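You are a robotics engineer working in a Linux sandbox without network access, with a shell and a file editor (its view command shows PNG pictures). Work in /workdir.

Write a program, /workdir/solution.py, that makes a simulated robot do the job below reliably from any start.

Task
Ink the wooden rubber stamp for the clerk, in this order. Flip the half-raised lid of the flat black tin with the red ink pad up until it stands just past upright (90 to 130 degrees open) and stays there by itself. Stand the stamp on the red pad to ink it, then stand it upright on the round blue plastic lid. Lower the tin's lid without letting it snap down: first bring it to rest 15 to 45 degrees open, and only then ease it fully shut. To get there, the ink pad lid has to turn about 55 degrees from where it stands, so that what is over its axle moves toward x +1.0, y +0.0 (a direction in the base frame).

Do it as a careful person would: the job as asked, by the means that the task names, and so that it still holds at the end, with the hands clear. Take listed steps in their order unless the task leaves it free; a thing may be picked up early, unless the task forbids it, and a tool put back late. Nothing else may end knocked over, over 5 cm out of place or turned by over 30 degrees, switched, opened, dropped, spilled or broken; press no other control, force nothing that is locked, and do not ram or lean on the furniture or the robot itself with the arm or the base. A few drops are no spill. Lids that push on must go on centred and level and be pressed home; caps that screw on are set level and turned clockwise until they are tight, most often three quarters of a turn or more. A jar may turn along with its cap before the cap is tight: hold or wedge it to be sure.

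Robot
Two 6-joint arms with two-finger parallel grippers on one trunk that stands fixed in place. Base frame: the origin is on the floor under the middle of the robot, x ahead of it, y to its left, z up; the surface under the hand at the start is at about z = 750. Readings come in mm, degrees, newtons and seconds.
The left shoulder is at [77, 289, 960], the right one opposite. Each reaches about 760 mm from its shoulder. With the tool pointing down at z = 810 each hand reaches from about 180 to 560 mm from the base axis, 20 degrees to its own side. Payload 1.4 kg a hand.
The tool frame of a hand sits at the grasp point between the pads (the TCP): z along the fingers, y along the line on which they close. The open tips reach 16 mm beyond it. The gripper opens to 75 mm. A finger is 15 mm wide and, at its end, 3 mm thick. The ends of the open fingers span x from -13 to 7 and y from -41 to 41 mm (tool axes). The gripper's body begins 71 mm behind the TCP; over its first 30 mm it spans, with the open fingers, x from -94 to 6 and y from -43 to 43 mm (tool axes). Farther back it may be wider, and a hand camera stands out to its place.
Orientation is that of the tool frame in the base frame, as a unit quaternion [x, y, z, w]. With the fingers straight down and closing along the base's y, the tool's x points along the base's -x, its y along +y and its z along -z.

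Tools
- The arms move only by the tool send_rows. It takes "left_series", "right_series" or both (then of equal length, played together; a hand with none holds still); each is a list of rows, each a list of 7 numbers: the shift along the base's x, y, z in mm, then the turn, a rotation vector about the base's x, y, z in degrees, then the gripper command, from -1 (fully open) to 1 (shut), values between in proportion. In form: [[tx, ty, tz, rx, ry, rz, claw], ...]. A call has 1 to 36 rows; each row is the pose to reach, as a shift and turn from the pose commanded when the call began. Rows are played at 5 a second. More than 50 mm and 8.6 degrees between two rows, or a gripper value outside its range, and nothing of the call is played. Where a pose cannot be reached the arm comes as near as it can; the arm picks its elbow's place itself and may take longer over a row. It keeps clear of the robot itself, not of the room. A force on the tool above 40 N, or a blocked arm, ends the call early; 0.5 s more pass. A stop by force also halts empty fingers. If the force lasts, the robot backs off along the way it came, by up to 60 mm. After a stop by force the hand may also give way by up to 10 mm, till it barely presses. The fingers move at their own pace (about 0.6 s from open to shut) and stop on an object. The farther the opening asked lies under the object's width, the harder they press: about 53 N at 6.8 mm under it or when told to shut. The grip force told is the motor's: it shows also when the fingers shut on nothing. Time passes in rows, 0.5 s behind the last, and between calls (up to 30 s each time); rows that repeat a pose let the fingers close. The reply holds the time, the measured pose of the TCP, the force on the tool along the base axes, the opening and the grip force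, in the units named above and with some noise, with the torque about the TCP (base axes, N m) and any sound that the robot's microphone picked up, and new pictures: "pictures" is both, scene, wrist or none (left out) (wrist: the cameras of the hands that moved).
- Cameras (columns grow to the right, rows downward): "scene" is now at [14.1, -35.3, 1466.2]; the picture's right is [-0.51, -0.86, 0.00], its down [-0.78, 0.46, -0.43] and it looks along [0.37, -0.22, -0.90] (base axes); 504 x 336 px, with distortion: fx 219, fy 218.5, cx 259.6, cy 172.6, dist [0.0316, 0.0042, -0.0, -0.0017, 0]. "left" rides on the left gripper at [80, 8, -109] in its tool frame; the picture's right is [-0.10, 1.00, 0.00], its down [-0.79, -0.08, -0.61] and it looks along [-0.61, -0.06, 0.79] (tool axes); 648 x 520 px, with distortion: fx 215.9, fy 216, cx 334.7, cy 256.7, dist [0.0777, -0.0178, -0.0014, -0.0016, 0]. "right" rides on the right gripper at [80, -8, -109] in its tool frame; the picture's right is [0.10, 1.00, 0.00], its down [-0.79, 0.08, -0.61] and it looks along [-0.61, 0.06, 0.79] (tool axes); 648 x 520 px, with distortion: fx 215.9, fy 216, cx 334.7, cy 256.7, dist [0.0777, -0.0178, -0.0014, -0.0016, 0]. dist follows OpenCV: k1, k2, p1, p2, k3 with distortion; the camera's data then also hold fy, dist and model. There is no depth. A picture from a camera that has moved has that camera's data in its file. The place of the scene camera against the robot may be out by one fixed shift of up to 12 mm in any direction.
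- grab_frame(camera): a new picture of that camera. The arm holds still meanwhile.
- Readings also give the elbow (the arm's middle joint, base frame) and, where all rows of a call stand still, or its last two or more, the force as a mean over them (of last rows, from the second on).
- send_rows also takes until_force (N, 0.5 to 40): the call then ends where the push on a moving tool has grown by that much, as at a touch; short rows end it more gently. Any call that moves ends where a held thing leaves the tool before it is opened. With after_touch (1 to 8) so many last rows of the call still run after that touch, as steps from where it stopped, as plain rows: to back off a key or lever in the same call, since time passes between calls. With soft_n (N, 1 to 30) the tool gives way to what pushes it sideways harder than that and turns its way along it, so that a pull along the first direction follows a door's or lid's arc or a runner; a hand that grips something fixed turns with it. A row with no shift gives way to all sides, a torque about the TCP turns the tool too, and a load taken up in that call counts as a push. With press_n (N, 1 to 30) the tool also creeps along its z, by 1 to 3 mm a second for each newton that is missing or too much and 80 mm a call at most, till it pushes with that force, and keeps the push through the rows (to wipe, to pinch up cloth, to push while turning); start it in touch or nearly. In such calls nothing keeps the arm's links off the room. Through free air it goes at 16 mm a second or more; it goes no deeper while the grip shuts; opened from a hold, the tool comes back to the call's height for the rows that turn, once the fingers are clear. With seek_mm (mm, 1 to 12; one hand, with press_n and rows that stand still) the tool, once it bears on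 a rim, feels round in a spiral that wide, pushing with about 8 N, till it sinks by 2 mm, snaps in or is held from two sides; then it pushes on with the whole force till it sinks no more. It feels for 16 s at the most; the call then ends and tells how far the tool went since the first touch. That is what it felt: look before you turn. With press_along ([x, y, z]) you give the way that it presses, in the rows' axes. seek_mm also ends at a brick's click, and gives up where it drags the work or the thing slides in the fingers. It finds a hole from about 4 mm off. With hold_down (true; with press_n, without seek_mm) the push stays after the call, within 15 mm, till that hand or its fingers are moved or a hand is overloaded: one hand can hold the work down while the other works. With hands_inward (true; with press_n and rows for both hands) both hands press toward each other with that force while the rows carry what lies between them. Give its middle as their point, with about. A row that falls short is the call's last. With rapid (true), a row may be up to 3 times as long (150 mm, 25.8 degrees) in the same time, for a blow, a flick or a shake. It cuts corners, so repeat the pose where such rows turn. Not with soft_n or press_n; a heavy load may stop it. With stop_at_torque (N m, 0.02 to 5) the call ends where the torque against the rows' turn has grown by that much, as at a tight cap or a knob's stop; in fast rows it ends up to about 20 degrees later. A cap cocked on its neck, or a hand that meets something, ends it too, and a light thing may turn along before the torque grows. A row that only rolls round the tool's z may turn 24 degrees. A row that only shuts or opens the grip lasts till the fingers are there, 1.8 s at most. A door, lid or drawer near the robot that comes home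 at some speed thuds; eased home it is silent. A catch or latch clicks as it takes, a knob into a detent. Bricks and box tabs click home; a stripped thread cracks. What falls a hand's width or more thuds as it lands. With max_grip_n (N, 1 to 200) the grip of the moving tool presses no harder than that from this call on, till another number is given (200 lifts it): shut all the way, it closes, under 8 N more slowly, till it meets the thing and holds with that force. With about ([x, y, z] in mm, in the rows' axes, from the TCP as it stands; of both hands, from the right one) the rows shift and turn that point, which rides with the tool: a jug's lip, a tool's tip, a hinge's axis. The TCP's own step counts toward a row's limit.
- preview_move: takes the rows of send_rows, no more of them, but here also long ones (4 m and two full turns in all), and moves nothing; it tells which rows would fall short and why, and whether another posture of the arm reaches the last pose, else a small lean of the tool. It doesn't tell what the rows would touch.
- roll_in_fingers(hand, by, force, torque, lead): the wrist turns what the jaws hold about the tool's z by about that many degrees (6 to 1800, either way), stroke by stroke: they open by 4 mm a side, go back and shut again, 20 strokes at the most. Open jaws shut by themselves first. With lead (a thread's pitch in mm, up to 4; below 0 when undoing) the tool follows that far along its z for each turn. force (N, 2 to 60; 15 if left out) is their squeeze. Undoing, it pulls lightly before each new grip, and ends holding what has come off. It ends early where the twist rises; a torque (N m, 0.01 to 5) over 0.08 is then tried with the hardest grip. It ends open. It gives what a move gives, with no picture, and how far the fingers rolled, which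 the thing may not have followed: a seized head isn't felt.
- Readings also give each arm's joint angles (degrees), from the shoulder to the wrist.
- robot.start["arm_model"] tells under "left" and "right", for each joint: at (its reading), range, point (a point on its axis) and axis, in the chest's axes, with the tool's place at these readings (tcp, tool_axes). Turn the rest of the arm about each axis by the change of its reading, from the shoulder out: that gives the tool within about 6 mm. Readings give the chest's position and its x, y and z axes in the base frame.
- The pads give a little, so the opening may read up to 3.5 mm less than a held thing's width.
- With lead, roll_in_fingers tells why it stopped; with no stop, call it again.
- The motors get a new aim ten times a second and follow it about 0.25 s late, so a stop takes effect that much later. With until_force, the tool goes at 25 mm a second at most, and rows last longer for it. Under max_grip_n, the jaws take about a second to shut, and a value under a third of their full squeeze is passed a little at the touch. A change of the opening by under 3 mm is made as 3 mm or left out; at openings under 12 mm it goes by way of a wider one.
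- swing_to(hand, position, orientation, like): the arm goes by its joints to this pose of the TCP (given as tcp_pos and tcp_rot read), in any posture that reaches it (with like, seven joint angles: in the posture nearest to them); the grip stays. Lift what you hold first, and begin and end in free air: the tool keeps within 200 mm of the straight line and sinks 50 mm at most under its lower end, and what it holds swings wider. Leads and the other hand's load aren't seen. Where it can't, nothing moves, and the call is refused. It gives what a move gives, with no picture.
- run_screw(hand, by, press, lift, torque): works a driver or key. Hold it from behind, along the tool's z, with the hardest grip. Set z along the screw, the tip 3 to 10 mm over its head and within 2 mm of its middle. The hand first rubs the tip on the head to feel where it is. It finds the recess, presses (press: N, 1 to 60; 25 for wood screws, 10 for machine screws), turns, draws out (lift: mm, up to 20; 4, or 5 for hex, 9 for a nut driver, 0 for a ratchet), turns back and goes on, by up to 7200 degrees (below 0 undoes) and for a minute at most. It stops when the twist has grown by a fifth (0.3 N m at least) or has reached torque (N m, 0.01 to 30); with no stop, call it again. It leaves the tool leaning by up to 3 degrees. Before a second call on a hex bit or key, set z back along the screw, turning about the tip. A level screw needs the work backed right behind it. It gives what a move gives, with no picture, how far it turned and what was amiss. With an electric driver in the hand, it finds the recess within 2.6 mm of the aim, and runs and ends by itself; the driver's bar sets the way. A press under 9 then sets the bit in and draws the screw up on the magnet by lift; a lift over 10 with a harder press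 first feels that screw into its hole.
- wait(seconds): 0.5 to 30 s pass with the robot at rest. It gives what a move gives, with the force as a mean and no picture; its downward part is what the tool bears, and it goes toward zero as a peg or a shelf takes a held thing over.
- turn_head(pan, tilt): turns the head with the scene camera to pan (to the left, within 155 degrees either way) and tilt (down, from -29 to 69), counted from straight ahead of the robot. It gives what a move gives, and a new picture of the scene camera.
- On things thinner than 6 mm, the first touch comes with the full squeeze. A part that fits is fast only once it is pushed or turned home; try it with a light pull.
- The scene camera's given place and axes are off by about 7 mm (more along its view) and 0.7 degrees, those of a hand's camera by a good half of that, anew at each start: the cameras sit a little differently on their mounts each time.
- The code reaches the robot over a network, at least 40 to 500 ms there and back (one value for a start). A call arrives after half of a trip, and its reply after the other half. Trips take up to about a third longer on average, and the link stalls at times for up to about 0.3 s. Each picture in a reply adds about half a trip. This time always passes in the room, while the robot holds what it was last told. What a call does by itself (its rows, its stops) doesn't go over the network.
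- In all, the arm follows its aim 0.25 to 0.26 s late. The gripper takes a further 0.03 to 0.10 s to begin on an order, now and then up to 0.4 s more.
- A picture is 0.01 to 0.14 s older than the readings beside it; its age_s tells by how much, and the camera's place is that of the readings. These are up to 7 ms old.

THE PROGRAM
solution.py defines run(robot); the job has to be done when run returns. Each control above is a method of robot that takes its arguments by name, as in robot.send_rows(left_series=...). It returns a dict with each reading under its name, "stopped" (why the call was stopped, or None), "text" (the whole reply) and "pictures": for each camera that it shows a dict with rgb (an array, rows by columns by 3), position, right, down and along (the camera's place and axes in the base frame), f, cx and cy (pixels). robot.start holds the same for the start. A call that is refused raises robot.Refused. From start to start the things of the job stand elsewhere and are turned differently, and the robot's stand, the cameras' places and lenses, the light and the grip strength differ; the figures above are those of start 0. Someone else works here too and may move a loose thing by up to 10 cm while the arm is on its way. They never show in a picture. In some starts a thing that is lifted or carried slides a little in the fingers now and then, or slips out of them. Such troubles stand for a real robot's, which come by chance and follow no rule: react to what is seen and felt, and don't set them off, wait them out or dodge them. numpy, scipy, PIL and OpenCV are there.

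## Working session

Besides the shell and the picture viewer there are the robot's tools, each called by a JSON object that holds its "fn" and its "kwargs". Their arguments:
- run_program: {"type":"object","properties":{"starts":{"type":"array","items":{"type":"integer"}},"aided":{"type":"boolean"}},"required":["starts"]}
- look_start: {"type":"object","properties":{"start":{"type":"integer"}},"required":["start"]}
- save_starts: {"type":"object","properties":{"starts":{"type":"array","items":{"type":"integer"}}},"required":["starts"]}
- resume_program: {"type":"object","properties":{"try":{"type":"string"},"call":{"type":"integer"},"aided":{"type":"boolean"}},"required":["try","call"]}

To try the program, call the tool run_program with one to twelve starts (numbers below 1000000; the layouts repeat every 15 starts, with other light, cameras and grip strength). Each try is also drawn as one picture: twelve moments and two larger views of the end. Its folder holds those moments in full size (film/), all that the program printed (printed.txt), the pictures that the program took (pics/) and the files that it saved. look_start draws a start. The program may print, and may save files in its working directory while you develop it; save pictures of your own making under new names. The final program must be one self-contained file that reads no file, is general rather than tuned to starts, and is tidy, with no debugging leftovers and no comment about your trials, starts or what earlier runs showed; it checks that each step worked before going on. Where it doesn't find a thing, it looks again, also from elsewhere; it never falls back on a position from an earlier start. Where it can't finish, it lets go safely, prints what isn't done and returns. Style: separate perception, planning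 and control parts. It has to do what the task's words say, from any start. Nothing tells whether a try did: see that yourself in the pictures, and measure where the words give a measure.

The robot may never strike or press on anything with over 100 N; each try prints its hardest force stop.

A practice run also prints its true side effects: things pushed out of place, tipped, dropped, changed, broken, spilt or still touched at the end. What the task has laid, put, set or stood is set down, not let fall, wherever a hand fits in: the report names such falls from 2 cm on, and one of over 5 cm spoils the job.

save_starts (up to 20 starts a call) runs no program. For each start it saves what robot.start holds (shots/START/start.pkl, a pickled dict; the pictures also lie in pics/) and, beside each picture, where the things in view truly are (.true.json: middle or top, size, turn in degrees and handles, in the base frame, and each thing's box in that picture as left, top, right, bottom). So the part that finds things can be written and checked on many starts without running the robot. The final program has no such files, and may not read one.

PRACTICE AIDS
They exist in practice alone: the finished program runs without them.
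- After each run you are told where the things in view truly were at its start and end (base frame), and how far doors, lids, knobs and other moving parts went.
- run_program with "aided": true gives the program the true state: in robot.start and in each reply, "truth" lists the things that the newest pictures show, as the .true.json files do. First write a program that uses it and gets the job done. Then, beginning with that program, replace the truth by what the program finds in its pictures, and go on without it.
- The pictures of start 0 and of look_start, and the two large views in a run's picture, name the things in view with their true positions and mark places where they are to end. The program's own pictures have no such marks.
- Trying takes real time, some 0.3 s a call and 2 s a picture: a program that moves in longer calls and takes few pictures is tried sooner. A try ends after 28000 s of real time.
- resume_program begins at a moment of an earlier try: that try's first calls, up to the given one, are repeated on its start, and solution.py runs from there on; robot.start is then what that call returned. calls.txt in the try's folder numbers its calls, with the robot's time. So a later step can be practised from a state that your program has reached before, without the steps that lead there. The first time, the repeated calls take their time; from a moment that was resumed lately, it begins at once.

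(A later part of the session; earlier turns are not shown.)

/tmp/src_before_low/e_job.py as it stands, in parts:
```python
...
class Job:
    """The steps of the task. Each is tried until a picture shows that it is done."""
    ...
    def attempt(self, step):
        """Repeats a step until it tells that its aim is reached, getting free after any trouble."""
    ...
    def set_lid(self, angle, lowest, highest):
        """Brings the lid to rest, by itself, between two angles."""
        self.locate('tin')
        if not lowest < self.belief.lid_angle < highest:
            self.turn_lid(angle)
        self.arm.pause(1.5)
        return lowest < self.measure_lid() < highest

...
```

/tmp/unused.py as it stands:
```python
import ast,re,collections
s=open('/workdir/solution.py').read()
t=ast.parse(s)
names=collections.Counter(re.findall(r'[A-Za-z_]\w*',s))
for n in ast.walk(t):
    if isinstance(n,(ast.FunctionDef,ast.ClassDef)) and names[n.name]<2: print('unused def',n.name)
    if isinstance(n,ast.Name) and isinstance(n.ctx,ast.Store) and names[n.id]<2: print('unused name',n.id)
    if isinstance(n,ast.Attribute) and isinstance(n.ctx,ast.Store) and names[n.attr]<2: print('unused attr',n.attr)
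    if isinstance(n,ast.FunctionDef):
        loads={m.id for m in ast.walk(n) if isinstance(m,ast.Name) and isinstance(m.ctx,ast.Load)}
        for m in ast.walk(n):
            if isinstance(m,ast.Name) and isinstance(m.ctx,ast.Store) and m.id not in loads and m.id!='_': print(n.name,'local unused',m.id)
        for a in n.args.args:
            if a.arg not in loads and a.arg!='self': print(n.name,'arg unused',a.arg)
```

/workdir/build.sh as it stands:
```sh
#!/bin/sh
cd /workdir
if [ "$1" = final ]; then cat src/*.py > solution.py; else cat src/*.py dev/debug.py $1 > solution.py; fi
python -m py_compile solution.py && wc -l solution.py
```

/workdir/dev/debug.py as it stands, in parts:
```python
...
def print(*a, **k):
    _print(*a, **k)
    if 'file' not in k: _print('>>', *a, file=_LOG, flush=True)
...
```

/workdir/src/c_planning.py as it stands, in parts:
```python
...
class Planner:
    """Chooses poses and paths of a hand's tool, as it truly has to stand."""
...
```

{"fn": "run_program", "kwargs": {"starts": [48,49,50], "aided": true}}

```text
start 48: the program ran to its end; ended at 84 s after 46 calls; force stops 0; side effects: none; picture: runs/025_start48/film.png
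truly, at the start (base frame, mm): ink pad lid middle [441.0, 100.0, 796.0], turned to 54.9 degrees (shut 0.0, open 180.0); rubber stamp middle [460.0, -16.0, 789.0], turned 158.0 degrees; ink pad middle [420.0, 100.0, 757.0], turned -90.0 degrees; tub lid middle [350.0, -100.0, 755.0], turned -90.0 degrees; stiff large envelope middle [522.0, 350.0, 820.0], turned -82.0 degrees; stiff large envelope middle [524.0, 350.0, 821.0], turned -82.0 degrees; stiff large envelope middle [523.0, 355.0, 824.0], turned -82.0 degrees; stiff large envelope middle [521.0, 356.0, 823.0], turned -82.0 degrees; stiff large envelope middle [520.0, 354.0, 819.0], turned -82.0 degrees; large envelope middle [523.0, 357.0, 826.0], its own corners [[355.0, 434.0, 826.0], [389.0, 228.0, 826.0], [691.0, 279.0, 826.0], [656.0, 485.0, 826.0]], 100% lying open; stiff large envelope middle [521.0, 352.0, 817.0], turned -82.0 degrees; stiff large envelope middle [521.0, 352.0, 816.0], turned -82.0 degrees; large envelope middle [529.0, 355.0, 827.0], its own corners [[361.0, 433.0, 829.0], [396.0, 227.0, 827.0], [697.0, 277.0, 829.0], [663.0, 483.0, 826.0]], 100% lying open; stiff large envelope middle [521.0, 356.0, 815.0], turned -82.0 degrees; stiff large envelope middle [521.0, 356.0, 813.0], turned -82.0 degrees; stiff large envelope middle [517.0, 363.0, 809.0], turned -82.0 degrees
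truly, at the end (base frame, mm): ink pad lid middle [423.0, 100.0, 779.0], turned to 16.7 degrees (shut 0.0, open 180.0); rubber stamp middle [460.0, -16.0, 789.0], turned 158.0 degrees; ink pad middle [420.0, 100.0, 757.0], turned -90.0 degrees; tub lid middle [350.0, -100.0, 755.0], turned -90.0 degrees; large envelope middle [523.0, 357.0, 826.0], its own corners [[355.0, 434.0, 826.0], [389.0, 228.0, 826.0], [691.0, 279.0, 826.0], [656.0, 485.0, 826.0]], 100% lying open; stiff large envelope middle [521.0, 356.0, 823.0], turned -82.0 degrees; stiff large envelope middle [523.0, 355.0, 824.0], turned -82.0 degrees; stiff large envelope middle [520.0, 354.0, 819.0], turned -82.0 degrees; stiff large envelope middle [522.0, 350.0, 820.0], turned -82.0 degrees; stiff large envelope middle [524.0, 350.0, 821.0], turned -82.0 degrees; stiff large envelope middle [521.0, 352.0, 817.0], turned -82.0 degrees; stiff large envelope middle [521.0, 352.0, 816.0], turned -82.0 degrees; stiff large envelope middle [521.0, 356.0, 815.0], turned -82.0 degrees; large envelope middle [529.0, 355.0, 827.0], its own corners [[361.0, 433.0, 829.0], [396.0, 227.0, 827.0], [697.0, 277.0, 829.0], [663.0, 483.0, 826.0]], 100% lying open; stiff large envelope middle [517.0, 363.0, 809.0], turned -82.0 degrees; stiff large envelope middle [521.0, 356.0, 813.0], turned -82.0 degrees
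truly, parts that move: ink pad lid turns from 0 (shut) to 180 (open) degrees: 54.9 at the start, 16.7 to 54.9 on the way, 16.7 at the end; desk drawer slides from 0 (shut) to 320 (open) mm: 21 at the start, 21 to 21 on the way, 21 at the end
INJECTED lid lowered to 20 16.7
Trouble: no hand gets at the lid
Trouble: no hand gets at the lid
Trouble: no hand gets at the lid
Trouble: no hand gets at the lid
Trouble: no hand gets at the lid
Trouble: no hand gets at the lid
Trouble: no hand gets at the lid
Trouble: no hand gets at the lid
Not done: open the lid; stand the stamp on the pad; stand the stamp on the blue lid; lower the lid part way; shut the lid; see that the stamp still stands on the blue lid

start 49: the program ran to its end; ended at 245 s after 132 calls; force stops 0; side effects: none; picture: runs/025_start49/film.png
truly, at the start (base frame, mm): ink pad lid middle [541.0, 50.0, 796.0], turned to 54.9 degrees (shut 0.0, open 180.0); rubber stamp middle [625.0, -200.0, 789.0], turned -24.0 degrees; ink pad middle [520.0, 50.0, 757.0], turned -90.0 degrees; tub lid middle [450.0, -150.0, 755.0], turned -90.0 degrees; stiff large envelope middle [622.0, 301.0, 820.0], turned -82.0 degrees; stiff large envelope middle [624.0, 300.0, 821.0], turned -82.0 degrees; stiff large envelope middle [620.0, 304.0, 819.0], turned -82.0 degrees; stiff large envelope middle [621.0, 306.0, 823.0], turned -82.0 degrees; stiff large envelope middle [623.0, 305.0, 824.0], turned -82.0 degrees; stiff large envelope middle [621.0, 302.0, 817.0], turned -82.0 degrees; large envelope middle [623.0, 307.0, 826.0], its own corners [[454.0, 384.0, 826.0], [489.0, 178.0, 826.0], [791.0, 229.0, 826.0], [756.0, 435.0, 826.0]], 100% lying open; stiff large envelope middle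 [621.0, 302.0, 816.0], turned -82.0 degrees; stiff large envelope middle [621.0, 307.0, 815.0], turned -82.0 degrees; stiff large envelope middle [621.0, 306.0, 813.0], turned -82.0 degrees; large envelope middle [629.0, 305.0, 827.0], its own corners [[461.0, 383.0, 829.0], [496.0, 177.0, 827.0], [797.0, 227.0, 829.0], [763.0, 433.0, 826.0]], 100% lying open; stiff large envelope middle [617.0, 313.0, 809.0], turned -82.0 degrees
truly, at the end (base frame, mm): ink pad lid middle [478.0, -2.0, 769.0], turned to -0.0 degrees (shut 0.0, open 180.0); rubber stamp middle [451.0, -152.0, 800.0], turned -85.0 degrees; ink pad middle [478.0, -2.0, 757.0], turned -82.0 degrees; tub lid middle [450.0, -150.0, 755.0], turned -90.0 degrees; stiff large envelope middle [621.0, 306.0, 823.0], turned -82.0 degrees; large envelope middle [623.0, 307.0, 826.0], its own corners [[454.0, 384.0, 826.0], [489.0, 178.0, 826.0], [791.0, 229.0, 826.0], [756.0, 435.0, 826.0]], 100% lying open; stiff large envelope middle [623.0, 305.0, 824.0], turned -82.0 degrees; stiff large envelope middle [620.0, 304.0, 819.0], turned -82.0 degrees; stiff large envelope middle [617.0, 313.0, 809.0], turned -82.0 degrees; stiff large envelope middle [616.0, 314.0, 808.0], turned -82.0 degrees; stiff large envelope middle [622.0, 301.0, 820.0], turned -82.0 degrees; stiff large envelope middle [618.0, 314.0, 811.0], turned -82.0 degrees; stiff large envelope middle [621.0, 302.0, 817.0], turned -82.0 degrees; stiff large envelope middle [616.0, 315.0, 807.0], turned -82.0 degrees; stiff large envelope middle [621.0, 302.0, 816.0], turned -82.0 degrees; stiff large envelope middle [624.0, 300.0, 821.0], turned -82.0 degrees
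truly, parts that move: ink pad lid turns from 0 (shut) to 180 (open) degrees: 54.9 at the start, -0 to 106.2 on the way, -0 at the end; desk drawer slides from 0 (shut) to 320 (open) mm: 21 at the start, 21 to 21 on the way, 21 at the end
INJECTED lid lowered to 24 52.8
Done.

start 50: the program ran to its end; ended at 83 s after 45 calls; force stops 0; side effects: none; picture: runs/025_start50/film.png
truly, at the start (base frame, mm): ink pad lid middle [541.0, 150.0, 796.0], turned to 54.9 degrees (shut 0.0, open 180.0); rubber stamp middle [611.0, 83.0, 789.0], turned 110.0 degrees; ink pad middle [520.0, 150.0, 757.0], turned -90.0 degrees; tub lid middle [450.0, -50.0, 755.0], turned -90.0 degrees; stiff large envelope middle [622.0, 400.0, 820.0], turned -82.0 degrees; stiff large envelope middle [624.0, 400.0, 821.0], turned -82.0 degrees; stiff large envelope middle [620.0, 404.0, 819.0], turned -82.0 degrees; stiff large envelope middle [623.0, 405.0, 824.0], turned -82.0 degrees; stiff large envelope middle [621.0, 406.0, 823.0], turned -82.0 degrees; large envelope middle [623.0, 407.0, 826.0], its own corners [[455.0, 484.0, 826.0], [489.0, 278.0, 826.0], [791.0, 329.0, 826.0], [756.0, 535.0, 826.0]], 100% lying open; stiff large envelope middle [621.0, 402.0, 817.0], turned -82.0 degrees; stiff large envelope middle [621.0, 402.0, 816.0], turned -82.0 degrees; stiff large envelope middle [621.0, 406.0, 815.0], turned -82.0 degrees; stiff large envelope middle [621.0, 406.0, 813.0], turned -82.0 degrees; large envelope middle [629.0, 405.0, 827.0], its own corners [[461.0, 483.0, 829.0], [496.0, 277.0, 827.0], [797.0, 327.0, 829.0], [763.0, 533.0, 826.0]], 100% lying open; stiff large envelope middle [617.0, 413.0, 809.0], turned -82.0 degrees
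truly, at the end (base frame, mm): ink pad lid middle [523.0, 150.0, 778.0], turned to 15.3 degrees (shut 0.0, open 180.0); rubber stamp middle [611.0, 83.0, 789.0], turned 110.0 degrees; ink pad middle [520.0, 150.0, 757.0], turned -90.0 degrees; tub lid middle [450.0, -50.0, 755.0], turned -90.0 degrees; stiff large envelope middle [621.0, 406.0, 823.0], turned -82.0 degrees; large envelope middle [623.0, 407.0, 826.0], its own corners [[455.0, 484.0, 826.0], [489.0, 278.0, 826.0], [791.0, 329.0, 826.0], [756.0, 535.0, 826.0]], 100% lying open; stiff large envelope middle [620.0, 404.0, 819.0], turned -82.0 degrees; stiff large envelope middle [623.0, 405.0, 824.0], turned -82.0 degrees; stiff large envelope middle [622.0, 400.0, 820.0], turned -82.0 degrees; stiff large envelope middle [624.0, 400.0, 821.0], turned -82.0 degrees; stiff large envelope middle [621.0, 402.0, 817.0], turned -82.0 degrees; stiff large envelope middle [621.0, 402.0, 816.0], turned -82.0 degrees; large envelope middle [482.0, -592.0, 750.0], its own corners [[372.0, -741.0, 750.0], [581.0, -749.0, 750.0], [592.0, -443.0, 750.0], [383.0, -436.0, 750.0]], 100% lying open; stiff large envelope middle [621.0, 406.0, 815.0], turned -82.0 degrees; stiff large envelope middle [617.0, 413.0, 809.0], turned -82.0 degrees; stiff large envelope middle [621.0, 406.0, 813.0], turned -82.0 degrees
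truly, parts that move: ink pad lid turns from 0 (shut) to 180 (open) degrees: 54.9 at the start, 15.3 to 54.9 on the way, 15.3 at the end; desk drawer slides from 0 (shut) to 320 (open) mm: 21 at the start, 21 to 21 on the way, 21 at the end
INJECTED lid lowered to 21 15.3
Trouble: no hand gets at the lid
Trouble: no hand gets at the lid
Trouble: no hand gets at the lid
Trouble: no hand gets at the lid
Trouble: no hand gets at the lid
Trouble: no hand gets at the lid
Trouble: no hand gets at the lid
Trouble: no hand gets at the lid
Not done: open the lid; stand the stamp on the pad; stand the stamp on the blue lid; lower the lid part way; shut the lid; see that the stamp still stands on the blue lid
```

```bash
cd /workdir && cat > dev/sab4.py <<'EOF'

_DONE = []
_push, _expect = Planner.push, Job.expect
def _p2(self, end):
    if not _DONE:
        _DONE.append(1); st = _SPY[0].start
        rng = np.random.default_rng(int(abs(sum(st['left_ft_force'])) * 100 + sum(st['right_tcp_pos']) * 10))
        d = np.array([rng.uniform(22, 75), rng.uniform(-35, 35)]); b = self.belief
        b.values[b.slots['tin'][:2]] += d; print('INJECTED tin believed off by', d)
    return _push(self, end)
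def _e2(self, thing):
    if len(_DONE) == 1: _DONE.append(2); return
    return _expect(self, thing)
Planner.push, Job.expect = _p2, _e2
def _run(self):
    for step in (self.survey, lambda: self.set_lid(105, 95, 124), self.clear_hands): print(self.attempt(step), end=' ')
Job.run = _run
EOF
./build.sh dev/sab4.py
```

```text
1730 solution.py
```

{"fn": "run_program", "kwargs": {"starts": [51,52,53,54,55], "aided": true}}

```text
start 51: the program ran to its end; ended at 68 s after 27 calls; force stops 0; side effects: none; picture: runs/026_start51/film.png
truly, at the start (base frame, mm): ink pad lid middle [491.0, 100.0, 796.0], turned to 54.9 degrees (shut 0.0, open 180.0); rubber stamp middle [586.0, -43.0, 789.0], turned -138.0 degrees; ink pad middle [470.0, 100.0, 757.0], turned -90.0 degrees; tub lid middle [400.0, -100.0, 755.0], turned -90.0 degrees; large envelope middle [573.0, 357.0, 826.0], its own corners [[404.0, 434.0, 826.0], [439.0, 228.0, 826.0], [741.0, 279.0, 826.0], [706.0, 485.0, 826.0]], 100% lying open; stiff large envelope middle [573.0, 355.0, 824.0], turned -82.0 degrees; stiff large envelope middle [571.0, 356.0, 823.0], turned -82.0 degrees; stiff large envelope middle [572.0, 351.0, 820.0], turned -82.0 degrees; stiff large envelope middle [574.0, 350.0, 821.0], turned -82.0 degrees; stiff large envelope middle [570.0, 354.0, 819.0], turned -82.0 degrees; stiff large envelope middle [571.0, 352.0, 817.0], turned -82.0 degrees; stiff large envelope middle [571.0, 352.0, 816.0], turned -82.0 degrees; large envelope middle [579.0, 355.0, 827.0], its own corners [[411.0, 433.0, 829.0], [446.0, 227.0, 827.0], [747.0, 277.0, 829.0], [713.0, 483.0, 826.0]], 100% lying open; stiff large envelope middle [571.0, 357.0, 815.0], turned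 -82.0 degrees; stiff large envelope middle [571.0, 356.0, 813.0], turned -82.0 degrees; stiff large envelope middle [567.0, 363.0, 809.0], turned -82.0 degrees
truly, at the end (base frame, mm): ink pad lid middle [528.0, 100.0, 797.0], turned to 100.9 degrees (shut 0.0, open 180.0); rubber stamp middle [586.0, -43.0, 789.0], turned -138.0 degrees; ink pad middle [477.0, 100.0, 757.0], turned -90.0 degrees; tub lid middle [400.0, -100.0, 755.0], turned -90.0 degrees; large envelope middle [573.0, 357.0, 826.0], its own corners [[404.0, 434.0, 826.0], [439.0, 228.0, 826.0], [741.0, 279.0, 826.0], [706.0, 485.0, 826.0]], 100% lying open; stiff large envelope middle [571.0, 356.0, 823.0], turned -82.0 degrees; stiff large envelope middle [573.0, 355.0, 824.0], turned -82.0 degrees; stiff large envelope middle [570.0, 354.0, 819.0], turned -82.0 degrees; stiff large envelope middle [572.0, 351.0, 820.0], turned -82.0 degrees; stiff large envelope middle [574.0, 350.0, 821.0], turned -82.0 degrees; stiff large envelope middle [571.0, 352.0, 817.0], turned -82.0 degrees; stiff large envelope middle [571.0, 352.0, 816.0], turned -82.0 degrees; stiff large envelope middle [571.0, 357.0, 815.0], turned -82.0 degrees; stiff large envelope middle [567.0, 363.0, 809.0], turned -82.0 degrees; stiff large envelope middle [566.0, 364.0, 808.0], turned -82.0 degrees; stiff large envelope middle [571.0, 356.0, 813.0], turned -82.0 degrees
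truly, parts that move: ink pad lid turns from 0 (shut) to 180 (open) degrees: 54.9 at the start, 38.6 to 100.9 on the way, 100.9 at the end; desk drawer slides from 0 (shut) to 320 (open) mm: 21 at the start, 21 to 21 on the way, 21 at the end
True INJECTED tin believed off by [49.6 20.6]
Trouble: the tin has been moved
True True

start 52: the program ran to its end; ended at 87 s after 37 calls; force stops 0; side effects: none; picture: runs/026_start52/film.png
truly, at the start (base frame, mm): ink pad lid middle [491.0, 50.0, 796.0], turned to 54.9 degrees (shut 0.0, open 180.0); rubber stamp middle [599.0, -131.0, 789.0], turned 155.0 degrees; ink pad middle [470.0, 50.0, 757.0], turned -90.0 degrees; tub lid middle [400.0, -150.0, 755.0], turned -90.0 degrees; stiff large envelope middle [572.0, 300.0, 820.0], turned -82.0 degrees; stiff large envelope middle [574.0, 300.0, 821.0], turned -82.0 degrees; stiff large envelope middle [573.0, 305.0, 824.0], turned -82.0 degrees; stiff large envelope middle [570.0, 304.0, 819.0], turned -82.0 degrees; stiff large envelope middle [571.0, 306.0, 823.0], turned -82.0 degrees; large envelope middle [573.0, 307.0, 826.0], its own corners [[405.0, 384.0, 826.0], [439.0, 178.0, 826.0], [741.0, 229.0, 826.0], [706.0, 435.0, 826.0]], 100% lying open; stiff large envelope middle [571.0, 302.0, 817.0], turned -82.0 degrees; stiff large envelope middle [571.0, 302.0, 816.0], turned -82.0 degrees; stiff large envelope middle [571.0, 306.0, 815.0], turned -82.0 degrees; stiff large envelope middle [571.0, 306.0, 813.0], turned -82.0 degrees; large envelope middle [579.0, 305.0, 827.0], its own corners [[411.0, 383.0, 829.0], [446.0, 177.0, 827.0], [747.0, 227.0, 829.0], [713.0, 433.0, 826.0]], 100% lying open; stiff large envelope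 middle [567.0, 313.0, 809.0], turned -82.0 degrees
truly, at the end (base frame, mm): ink pad lid middle [527.0, 50.0, 797.0], turned to 101.1 degrees (shut 0.0, open 180.0); rubber stamp middle [599.0, -131.0, 789.0], turned 155.0 degrees; ink pad middle [476.0, 50.0, 757.0], turned -90.0 degrees; tub lid middle [400.0, -150.0, 755.0], turned -90.0 degrees; large envelope middle [573.0, 307.0, 826.0], its own corners [[405.0, 384.0, 826.0], [439.0, 178.0, 826.0], [741.0, 229.0, 826.0], [706.0, 435.0, 826.0]], 100% lying open; stiff large envelope middle [571.0, 306.0, 823.0], turned -82.0 degrees; stiff large envelope middle [573.0, 305.0, 824.0], turned -82.0 degrees; stiff large envelope middle [570.0, 304.0, 819.0], turned -82.0 degrees; stiff large envelope middle [572.0, 300.0, 820.0], turned -82.0 degrees; stiff large envelope middle [567.0, 313.0, 809.0], turned -82.0 degrees; stiff large envelope middle [566.0, 314.0, 808.0], turned -82.0 degrees; stiff large envelope middle [571.0, 302.0, 817.0], turned -82.0 degrees; stiff large envelope middle [574.0, 300.0, 821.0], turned -82.0 degrees; stiff large envelope middle [568.0, 314.0, 811.0], turned -82.0 degrees; stiff large envelope middle [571.0, 302.0, 816.0], turned -82.0 degrees; stiff large envelope middle [571.0, 306.0, 815.0], turned -82.0 degrees
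truly, parts that move: ink pad lid turns from 0 (shut) to 180 (open) degrees: 54.9 at the start, 35.7 to 101.1 on the way, 101.1 at the end; desk drawer slides from 0 (shut) to 320 (open) mm: 21 at the start, 21 to 21 on the way, 21 at the end
True INJECTED tin believed off by [ 44.6 -34.5]
Trouble: the tin has been moved
Trouble: the tin is not to be seen where it was
True True

start 53: the program ran to its end; ended at 62 s after 25 calls; force stops 0; side effects: none; picture: runs/026_start53/film.png
truly, at the start (base frame, mm): ink pad lid middle [441.0, 100.0, 796.0], turned to 54.9 degrees (shut 0.0, open 180.0); rubber stamp middle [522.0, -55.0, 789.0], turned 35.0 degrees; ink pad middle [420.0, 100.0, 757.0], turned -90.0 degrees; tub lid middle [350.0, -100.0, 755.0], turned -90.0 degrees; stiff large envelope middle [522.0, 350.0, 820.0], turned -82.0 degrees; stiff large envelope middle [524.0, 350.0, 821.0], turned -82.0 degrees; stiff large envelope middle [523.0, 355.0, 824.0], turned -82.0 degrees; stiff large envelope middle [520.0, 354.0, 819.0], turned -82.0 degrees; stiff large envelope middle [521.0, 356.0, 823.0], turned -82.0 degrees; large envelope middle [523.0, 357.0, 826.0], its own corners [[355.0, 434.0, 826.0], [389.0, 228.0, 826.0], [691.0, 279.0, 826.0], [656.0, 485.0, 826.0]], 100% lying open; stiff large envelope middle [521.0, 352.0, 817.0], turned -82.0 degrees; stiff large envelope middle [521.0, 352.0, 816.0], turned -82.0 degrees; large envelope middle [529.0, 355.0, 827.0], its own corners [[361.0, 433.0, 829.0], [396.0, 227.0, 827.0], [697.0, 277.0, 829.0], [663.0, 483.0, 826.0]], 100% lying open; stiff large envelope middle [521.0, 356.0, 815.0], turned -82.0 degrees; stiff large envelope middle [521.0, 356.0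, 813.0], turned -82.0 degrees; stiff large envelope middle [517.0, 363.0, 809.0], turned -82.0 degrees
truly, at the end (base frame, mm): ink pad lid middle [474.0, 100.0, 796.0], turned to 105.1 degrees (shut 0.0, open 180.0); rubber stamp middle [522.0, -55.0, 789.0], turned 35.0 degrees; ink pad middle [421.0, 100.0, 757.0], turned -91.0 degrees; tub lid middle [350.0, -100.0, 755.0], turned -90.0 degrees; large envelope middle [523.0, 357.0, 826.0], its own corners [[355.0, 434.0, 826.0], [389.0, 228.0, 826.0], [691.0, 279.0, 826.0], [656.0, 485.0, 826.0]], 100% lying open; stiff large envelope middle [521.0, 356.0, 823.0], turned -82.0 degrees; stiff large envelope middle [523.0, 355.0, 824.0], turned -82.0 degrees; stiff large envelope middle [520.0, 354.0, 819.0], turned -82.0 degrees; stiff large envelope middle [522.0, 350.0, 820.0], turned -82.0 degrees; stiff large envelope middle [524.0, 350.0, 821.0], turned -82.0 degrees; stiff large envelope middle [521.0, 352.0, 817.0], turned -82.0 degrees; stiff large envelope middle [521.0, 352.0, 816.0], turned -82.0 degrees; stiff large envelope middle [521.0, 356.0, 815.0], turned -82.0 degrees; large envelope middle [529.0, 355.0, 827.0], its own corners [[361.0, 433.0, 829.0], [396.0, 227.0, 827.0], [697.0, 277.0, 829.0], [663.0, 483.0, 826.0]], 100% lying open; stiff large envelope middle [517.0, 363.0, 809.0], turned -82.0 degrees; stiff large envelope middle [521.0, 356.0, 813.0], turned -82.0 degrees
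truly, parts that move: ink pad lid turns from 0 (shut) to 180 (open) degrees: 54.9 at the start, 54.9 to 105.1 on the way, 105.1 at the end; desk drawer slides from 0 (shut) to 320 (open) mm: 21 at the start, 21 to 21 on the way, 21 at the end
True INJECTED tin believed off by [24.6 16.7]
Trouble: the tin has been moved
True True

start 54: the program ran to its end; ended at 56 s after 25 calls; force stops 0; side effects: none; picture: runs/026_start54/film.png
truly, at the start (base frame, mm): ink pad lid middle [491.0, 150.0, 796.0], turned to 54.9 degrees (shut 0.0, open 180.0); rubber stamp middle [562.0, 66.0, 789.0], turned -101.0 degrees; ink pad middle [470.0, 150.0, 757.0], turned -90.0 degrees; tub lid middle [400.0, -50.0, 755.0], turned -90.0 degrees; stiff large envelope middle [572.0, 400.0, 820.0], turned -82.0 degrees; stiff large envelope middle [573.0, 405.0, 824.0], turned -82.0 degrees; large envelope middle [573.0, 407.0, 826.0], its own corners [[405.0, 484.0, 826.0], [439.0, 278.0, 826.0], [741.0, 329.0, 826.0], [706.0, 535.0, 826.0]], 100% lying open; stiff large envelope middle [574.0, 400.0, 821.0], turned -82.0 degrees; stiff large envelope middle [571.0, 406.0, 823.0], turned -82.0 degrees; stiff large envelope middle [570.0, 404.0, 819.0], turned -82.0 degrees; stiff large envelope middle [571.0, 402.0, 817.0], turned -82.0 degrees; stiff large envelope middle [571.0, 402.0, 816.0], turned -82.0 degrees; large envelope middle [579.0, 405.0, 827.0], its own corners [[411.0, 483.0, 829.0], [446.0, 277.0, 827.0], [747.0, 327.0, 829.0], [713.0, 533.0, 826.0]], 100% lying open; stiff large envelope middle [571.0, 406.0, 815.0], turned -82.0 degrees; stiff large envelope middle [571.0, 406.0, 813.0], turned -82.0 degrees; stiff large envelope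 middle [567.0, 413.0, 809.0], turned -82.0 degrees
truly, at the end (base frame, mm): ink pad lid middle [524.0, 150.0, 796.0], turned to 105.9 degrees (shut 0.0, open 180.0); rubber stamp middle [562.0, 66.0, 789.0], turned -101.0 degrees; ink pad middle [471.0, 150.0, 757.0], turned -90.0 degrees; tub lid middle [400.0, -50.0, 755.0], turned -90.0 degrees; large envelope middle [573.0, 407.0, 826.0], its own corners [[405.0, 484.0, 826.0], [439.0, 278.0, 826.0], [741.0, 329.0, 826.0], [706.0, 535.0, 826.0]], 100% lying open; stiff large envelope middle [571.0, 406.0, 823.0], turned -82.0 degrees; stiff large envelope middle [573.0, 405.0, 824.0], turned -82.0 degrees; stiff large envelope middle [570.0, 404.0, 819.0], turned -82.0 degrees; stiff large envelope middle [572.0, 400.0, 820.0], turned -82.0 degrees; stiff large envelope middle [574.0, 400.0, 821.0], turned -82.0 degrees; stiff large envelope middle [571.0, 402.0, 817.0], turned -82.0 degrees; stiff large envelope middle [571.0, 402.0, 816.0], turned -82.0 degrees; stiff large envelope middle [571.0, 406.0, 815.0], turned -82.0 degrees; stiff large envelope middle [571.0, 406.0, 813.0], turned -82.0 degrees; stiff large envelope middle [567.0, 413.0, 809.0], turned -82.0 degrees; large envelope middle [579.0, 405.0, 827.0], its own corners [[411.0, 483.0, 829.0], [446.0, 277.0, 827.0], [747.0, 327.0, 829.0], [713.0, 533.0, 826.0]], 100% lying open
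truly, parts that move: ink pad lid turns from 0 (shut) to 180 (open) degrees: 54.9 at the start, 52 to 105.9 on the way, 105.9 at the end; desk drawer slides from 0 (shut) to 320 (open) mm: 21 at the start, 21 to 21 on the way, 21 at the end
True INJECTED tin believed off by [66.9 12.9]
Trouble: the tin has been moved
True True

start 55: the program ran to its end; ended at 59 s after 26 calls; force stops 0; side effects: none; picture: runs/026_start55/film.png
truly, at the start (base frame, mm): ink pad lid middle [441.0, 100.0, 796.0], turned to 54.9 degrees (shut 0.0, open 180.0); rubber stamp middle [553.0, -89.0, 789.0], turned -113.0 degrees; ink pad middle [420.0, 100.0, 757.0], turned -90.0 degrees; tub lid middle [350.0, -100.0, 755.0], turned -90.0 degrees; stiff large envelope middle [522.0, 351.0, 820.0], turned -82.0 degrees; stiff large envelope middle [524.0, 350.0, 821.0], turned -82.0 degrees; stiff large envelope middle [523.0, 355.0, 824.0], turned -82.0 degrees; large envelope middle [523.0, 357.0, 826.0], its own corners [[354.0, 434.0, 826.0], [389.0, 228.0, 826.0], [691.0, 279.0, 826.0], [656.0, 485.0, 826.0]], 100% lying open; stiff large envelope middle [521.0, 356.0, 823.0], turned -82.0 degrees; stiff large envelope middle [520.0, 354.0, 819.0], turned -82.0 degrees; stiff large envelope middle [521.0, 352.0, 817.0], turned -82.0 degrees; stiff large envelope middle [521.0, 352.0, 816.0], turned -82.0 degrees; large envelope middle [529.0, 355.0, 827.0], its own corners [[361.0, 433.0, 829.0], [396.0, 227.0, 827.0], [697.0, 277.0, 829.0], [663.0, 483.0, 826.0]], 100% lying open; stiff large envelope middle [521.0, 357.0, 815.0], turned -82.0 degrees; stiff large envelope middle [521.0, 356.0, 813.0], turned -82.0 degrees; desk drawer middle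 [431.0, 17.0, 613.0], slid to 21.0 (shut 0.0, open 320.0)
truly, at the end (base frame, mm): ink pad lid middle [475.0, 100.0, 796.0], turned to 105.5 degrees (shut 0.0, open 180.0); rubber stamp middle [553.0, -89.0, 789.0], turned -113.0 degrees; ink pad middle [422.0, 100.0, 757.0], turned -90.0 degrees; tub lid middle [350.0, -100.0, 755.0], turned -90.0 degrees; large envelope middle [523.0, 357.0, 826.0], its own corners [[354.0, 434.0, 826.0], [389.0, 228.0, 826.0], [691.0, 279.0, 826.0], [656.0, 485.0, 826.0]], 100% lying open; stiff large envelope middle [521.0, 356.0, 823.0], turned -82.0 degrees; stiff large envelope middle [523.0, 355.0, 824.0], turned -82.0 degrees; stiff large envelope middle [520.0, 354.0, 819.0], turned -82.0 degrees; stiff large envelope middle [522.0, 351.0, 820.0], turned -82.0 degrees; stiff large envelope middle [524.0, 350.0, 821.0], turned -82.0 degrees; stiff large envelope middle [521.0, 352.0, 817.0], turned -82.0 degrees; stiff large envelope middle [521.0, 352.0, 816.0], turned -82.0 degrees; large envelope middle [529.0, 355.0, 827.0], its own corners [[361.0, 433.0, 829.0], [396.0, 227.0, 827.0], [697.0, 277.0, 829.0], [663.0, 483.0, 826.0]], 100% lying open; stiff large envelope middle [517.0, 363.0, 809.0], turned -82.0 degrees; stiff large envelope middle [521.0, 356.0, 813.0], turned -82.0 degrees; stiff large envelope middle [516.0, 364.0, 808.0], turned -82.0 degrees
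truly, parts that move: ink pad lid turns from 0 (shut) to 180 (open) degrees: 54.9 at the start, 49 to 105.5 on the way, 105.5 at the end; desk drawer slides from 0 (shut) to 320 (open) mm: 21 at the start, 21 to 21 on the way, 21 at the end
True INJECTED tin believed off by [56.   0.1]
Trouble: the tin has been moved
True True
```

```bash
cd /workdir; ./build.sh final; awk 'length>120' solution.py; python /tmp/unused.py; wc -l solution.py; cat build.sh
```

```text
1639 solution.py
unused def __getitem__
1639 solution.py
#!/bin/sh
cd /workdir
if [ "$1" = final ]; then cat src/*.py > solution.py; else cat src/*.py dev/debug.py $1 > solution.py; fi
python -m py_compile solution.py && wc -l solution.py
```

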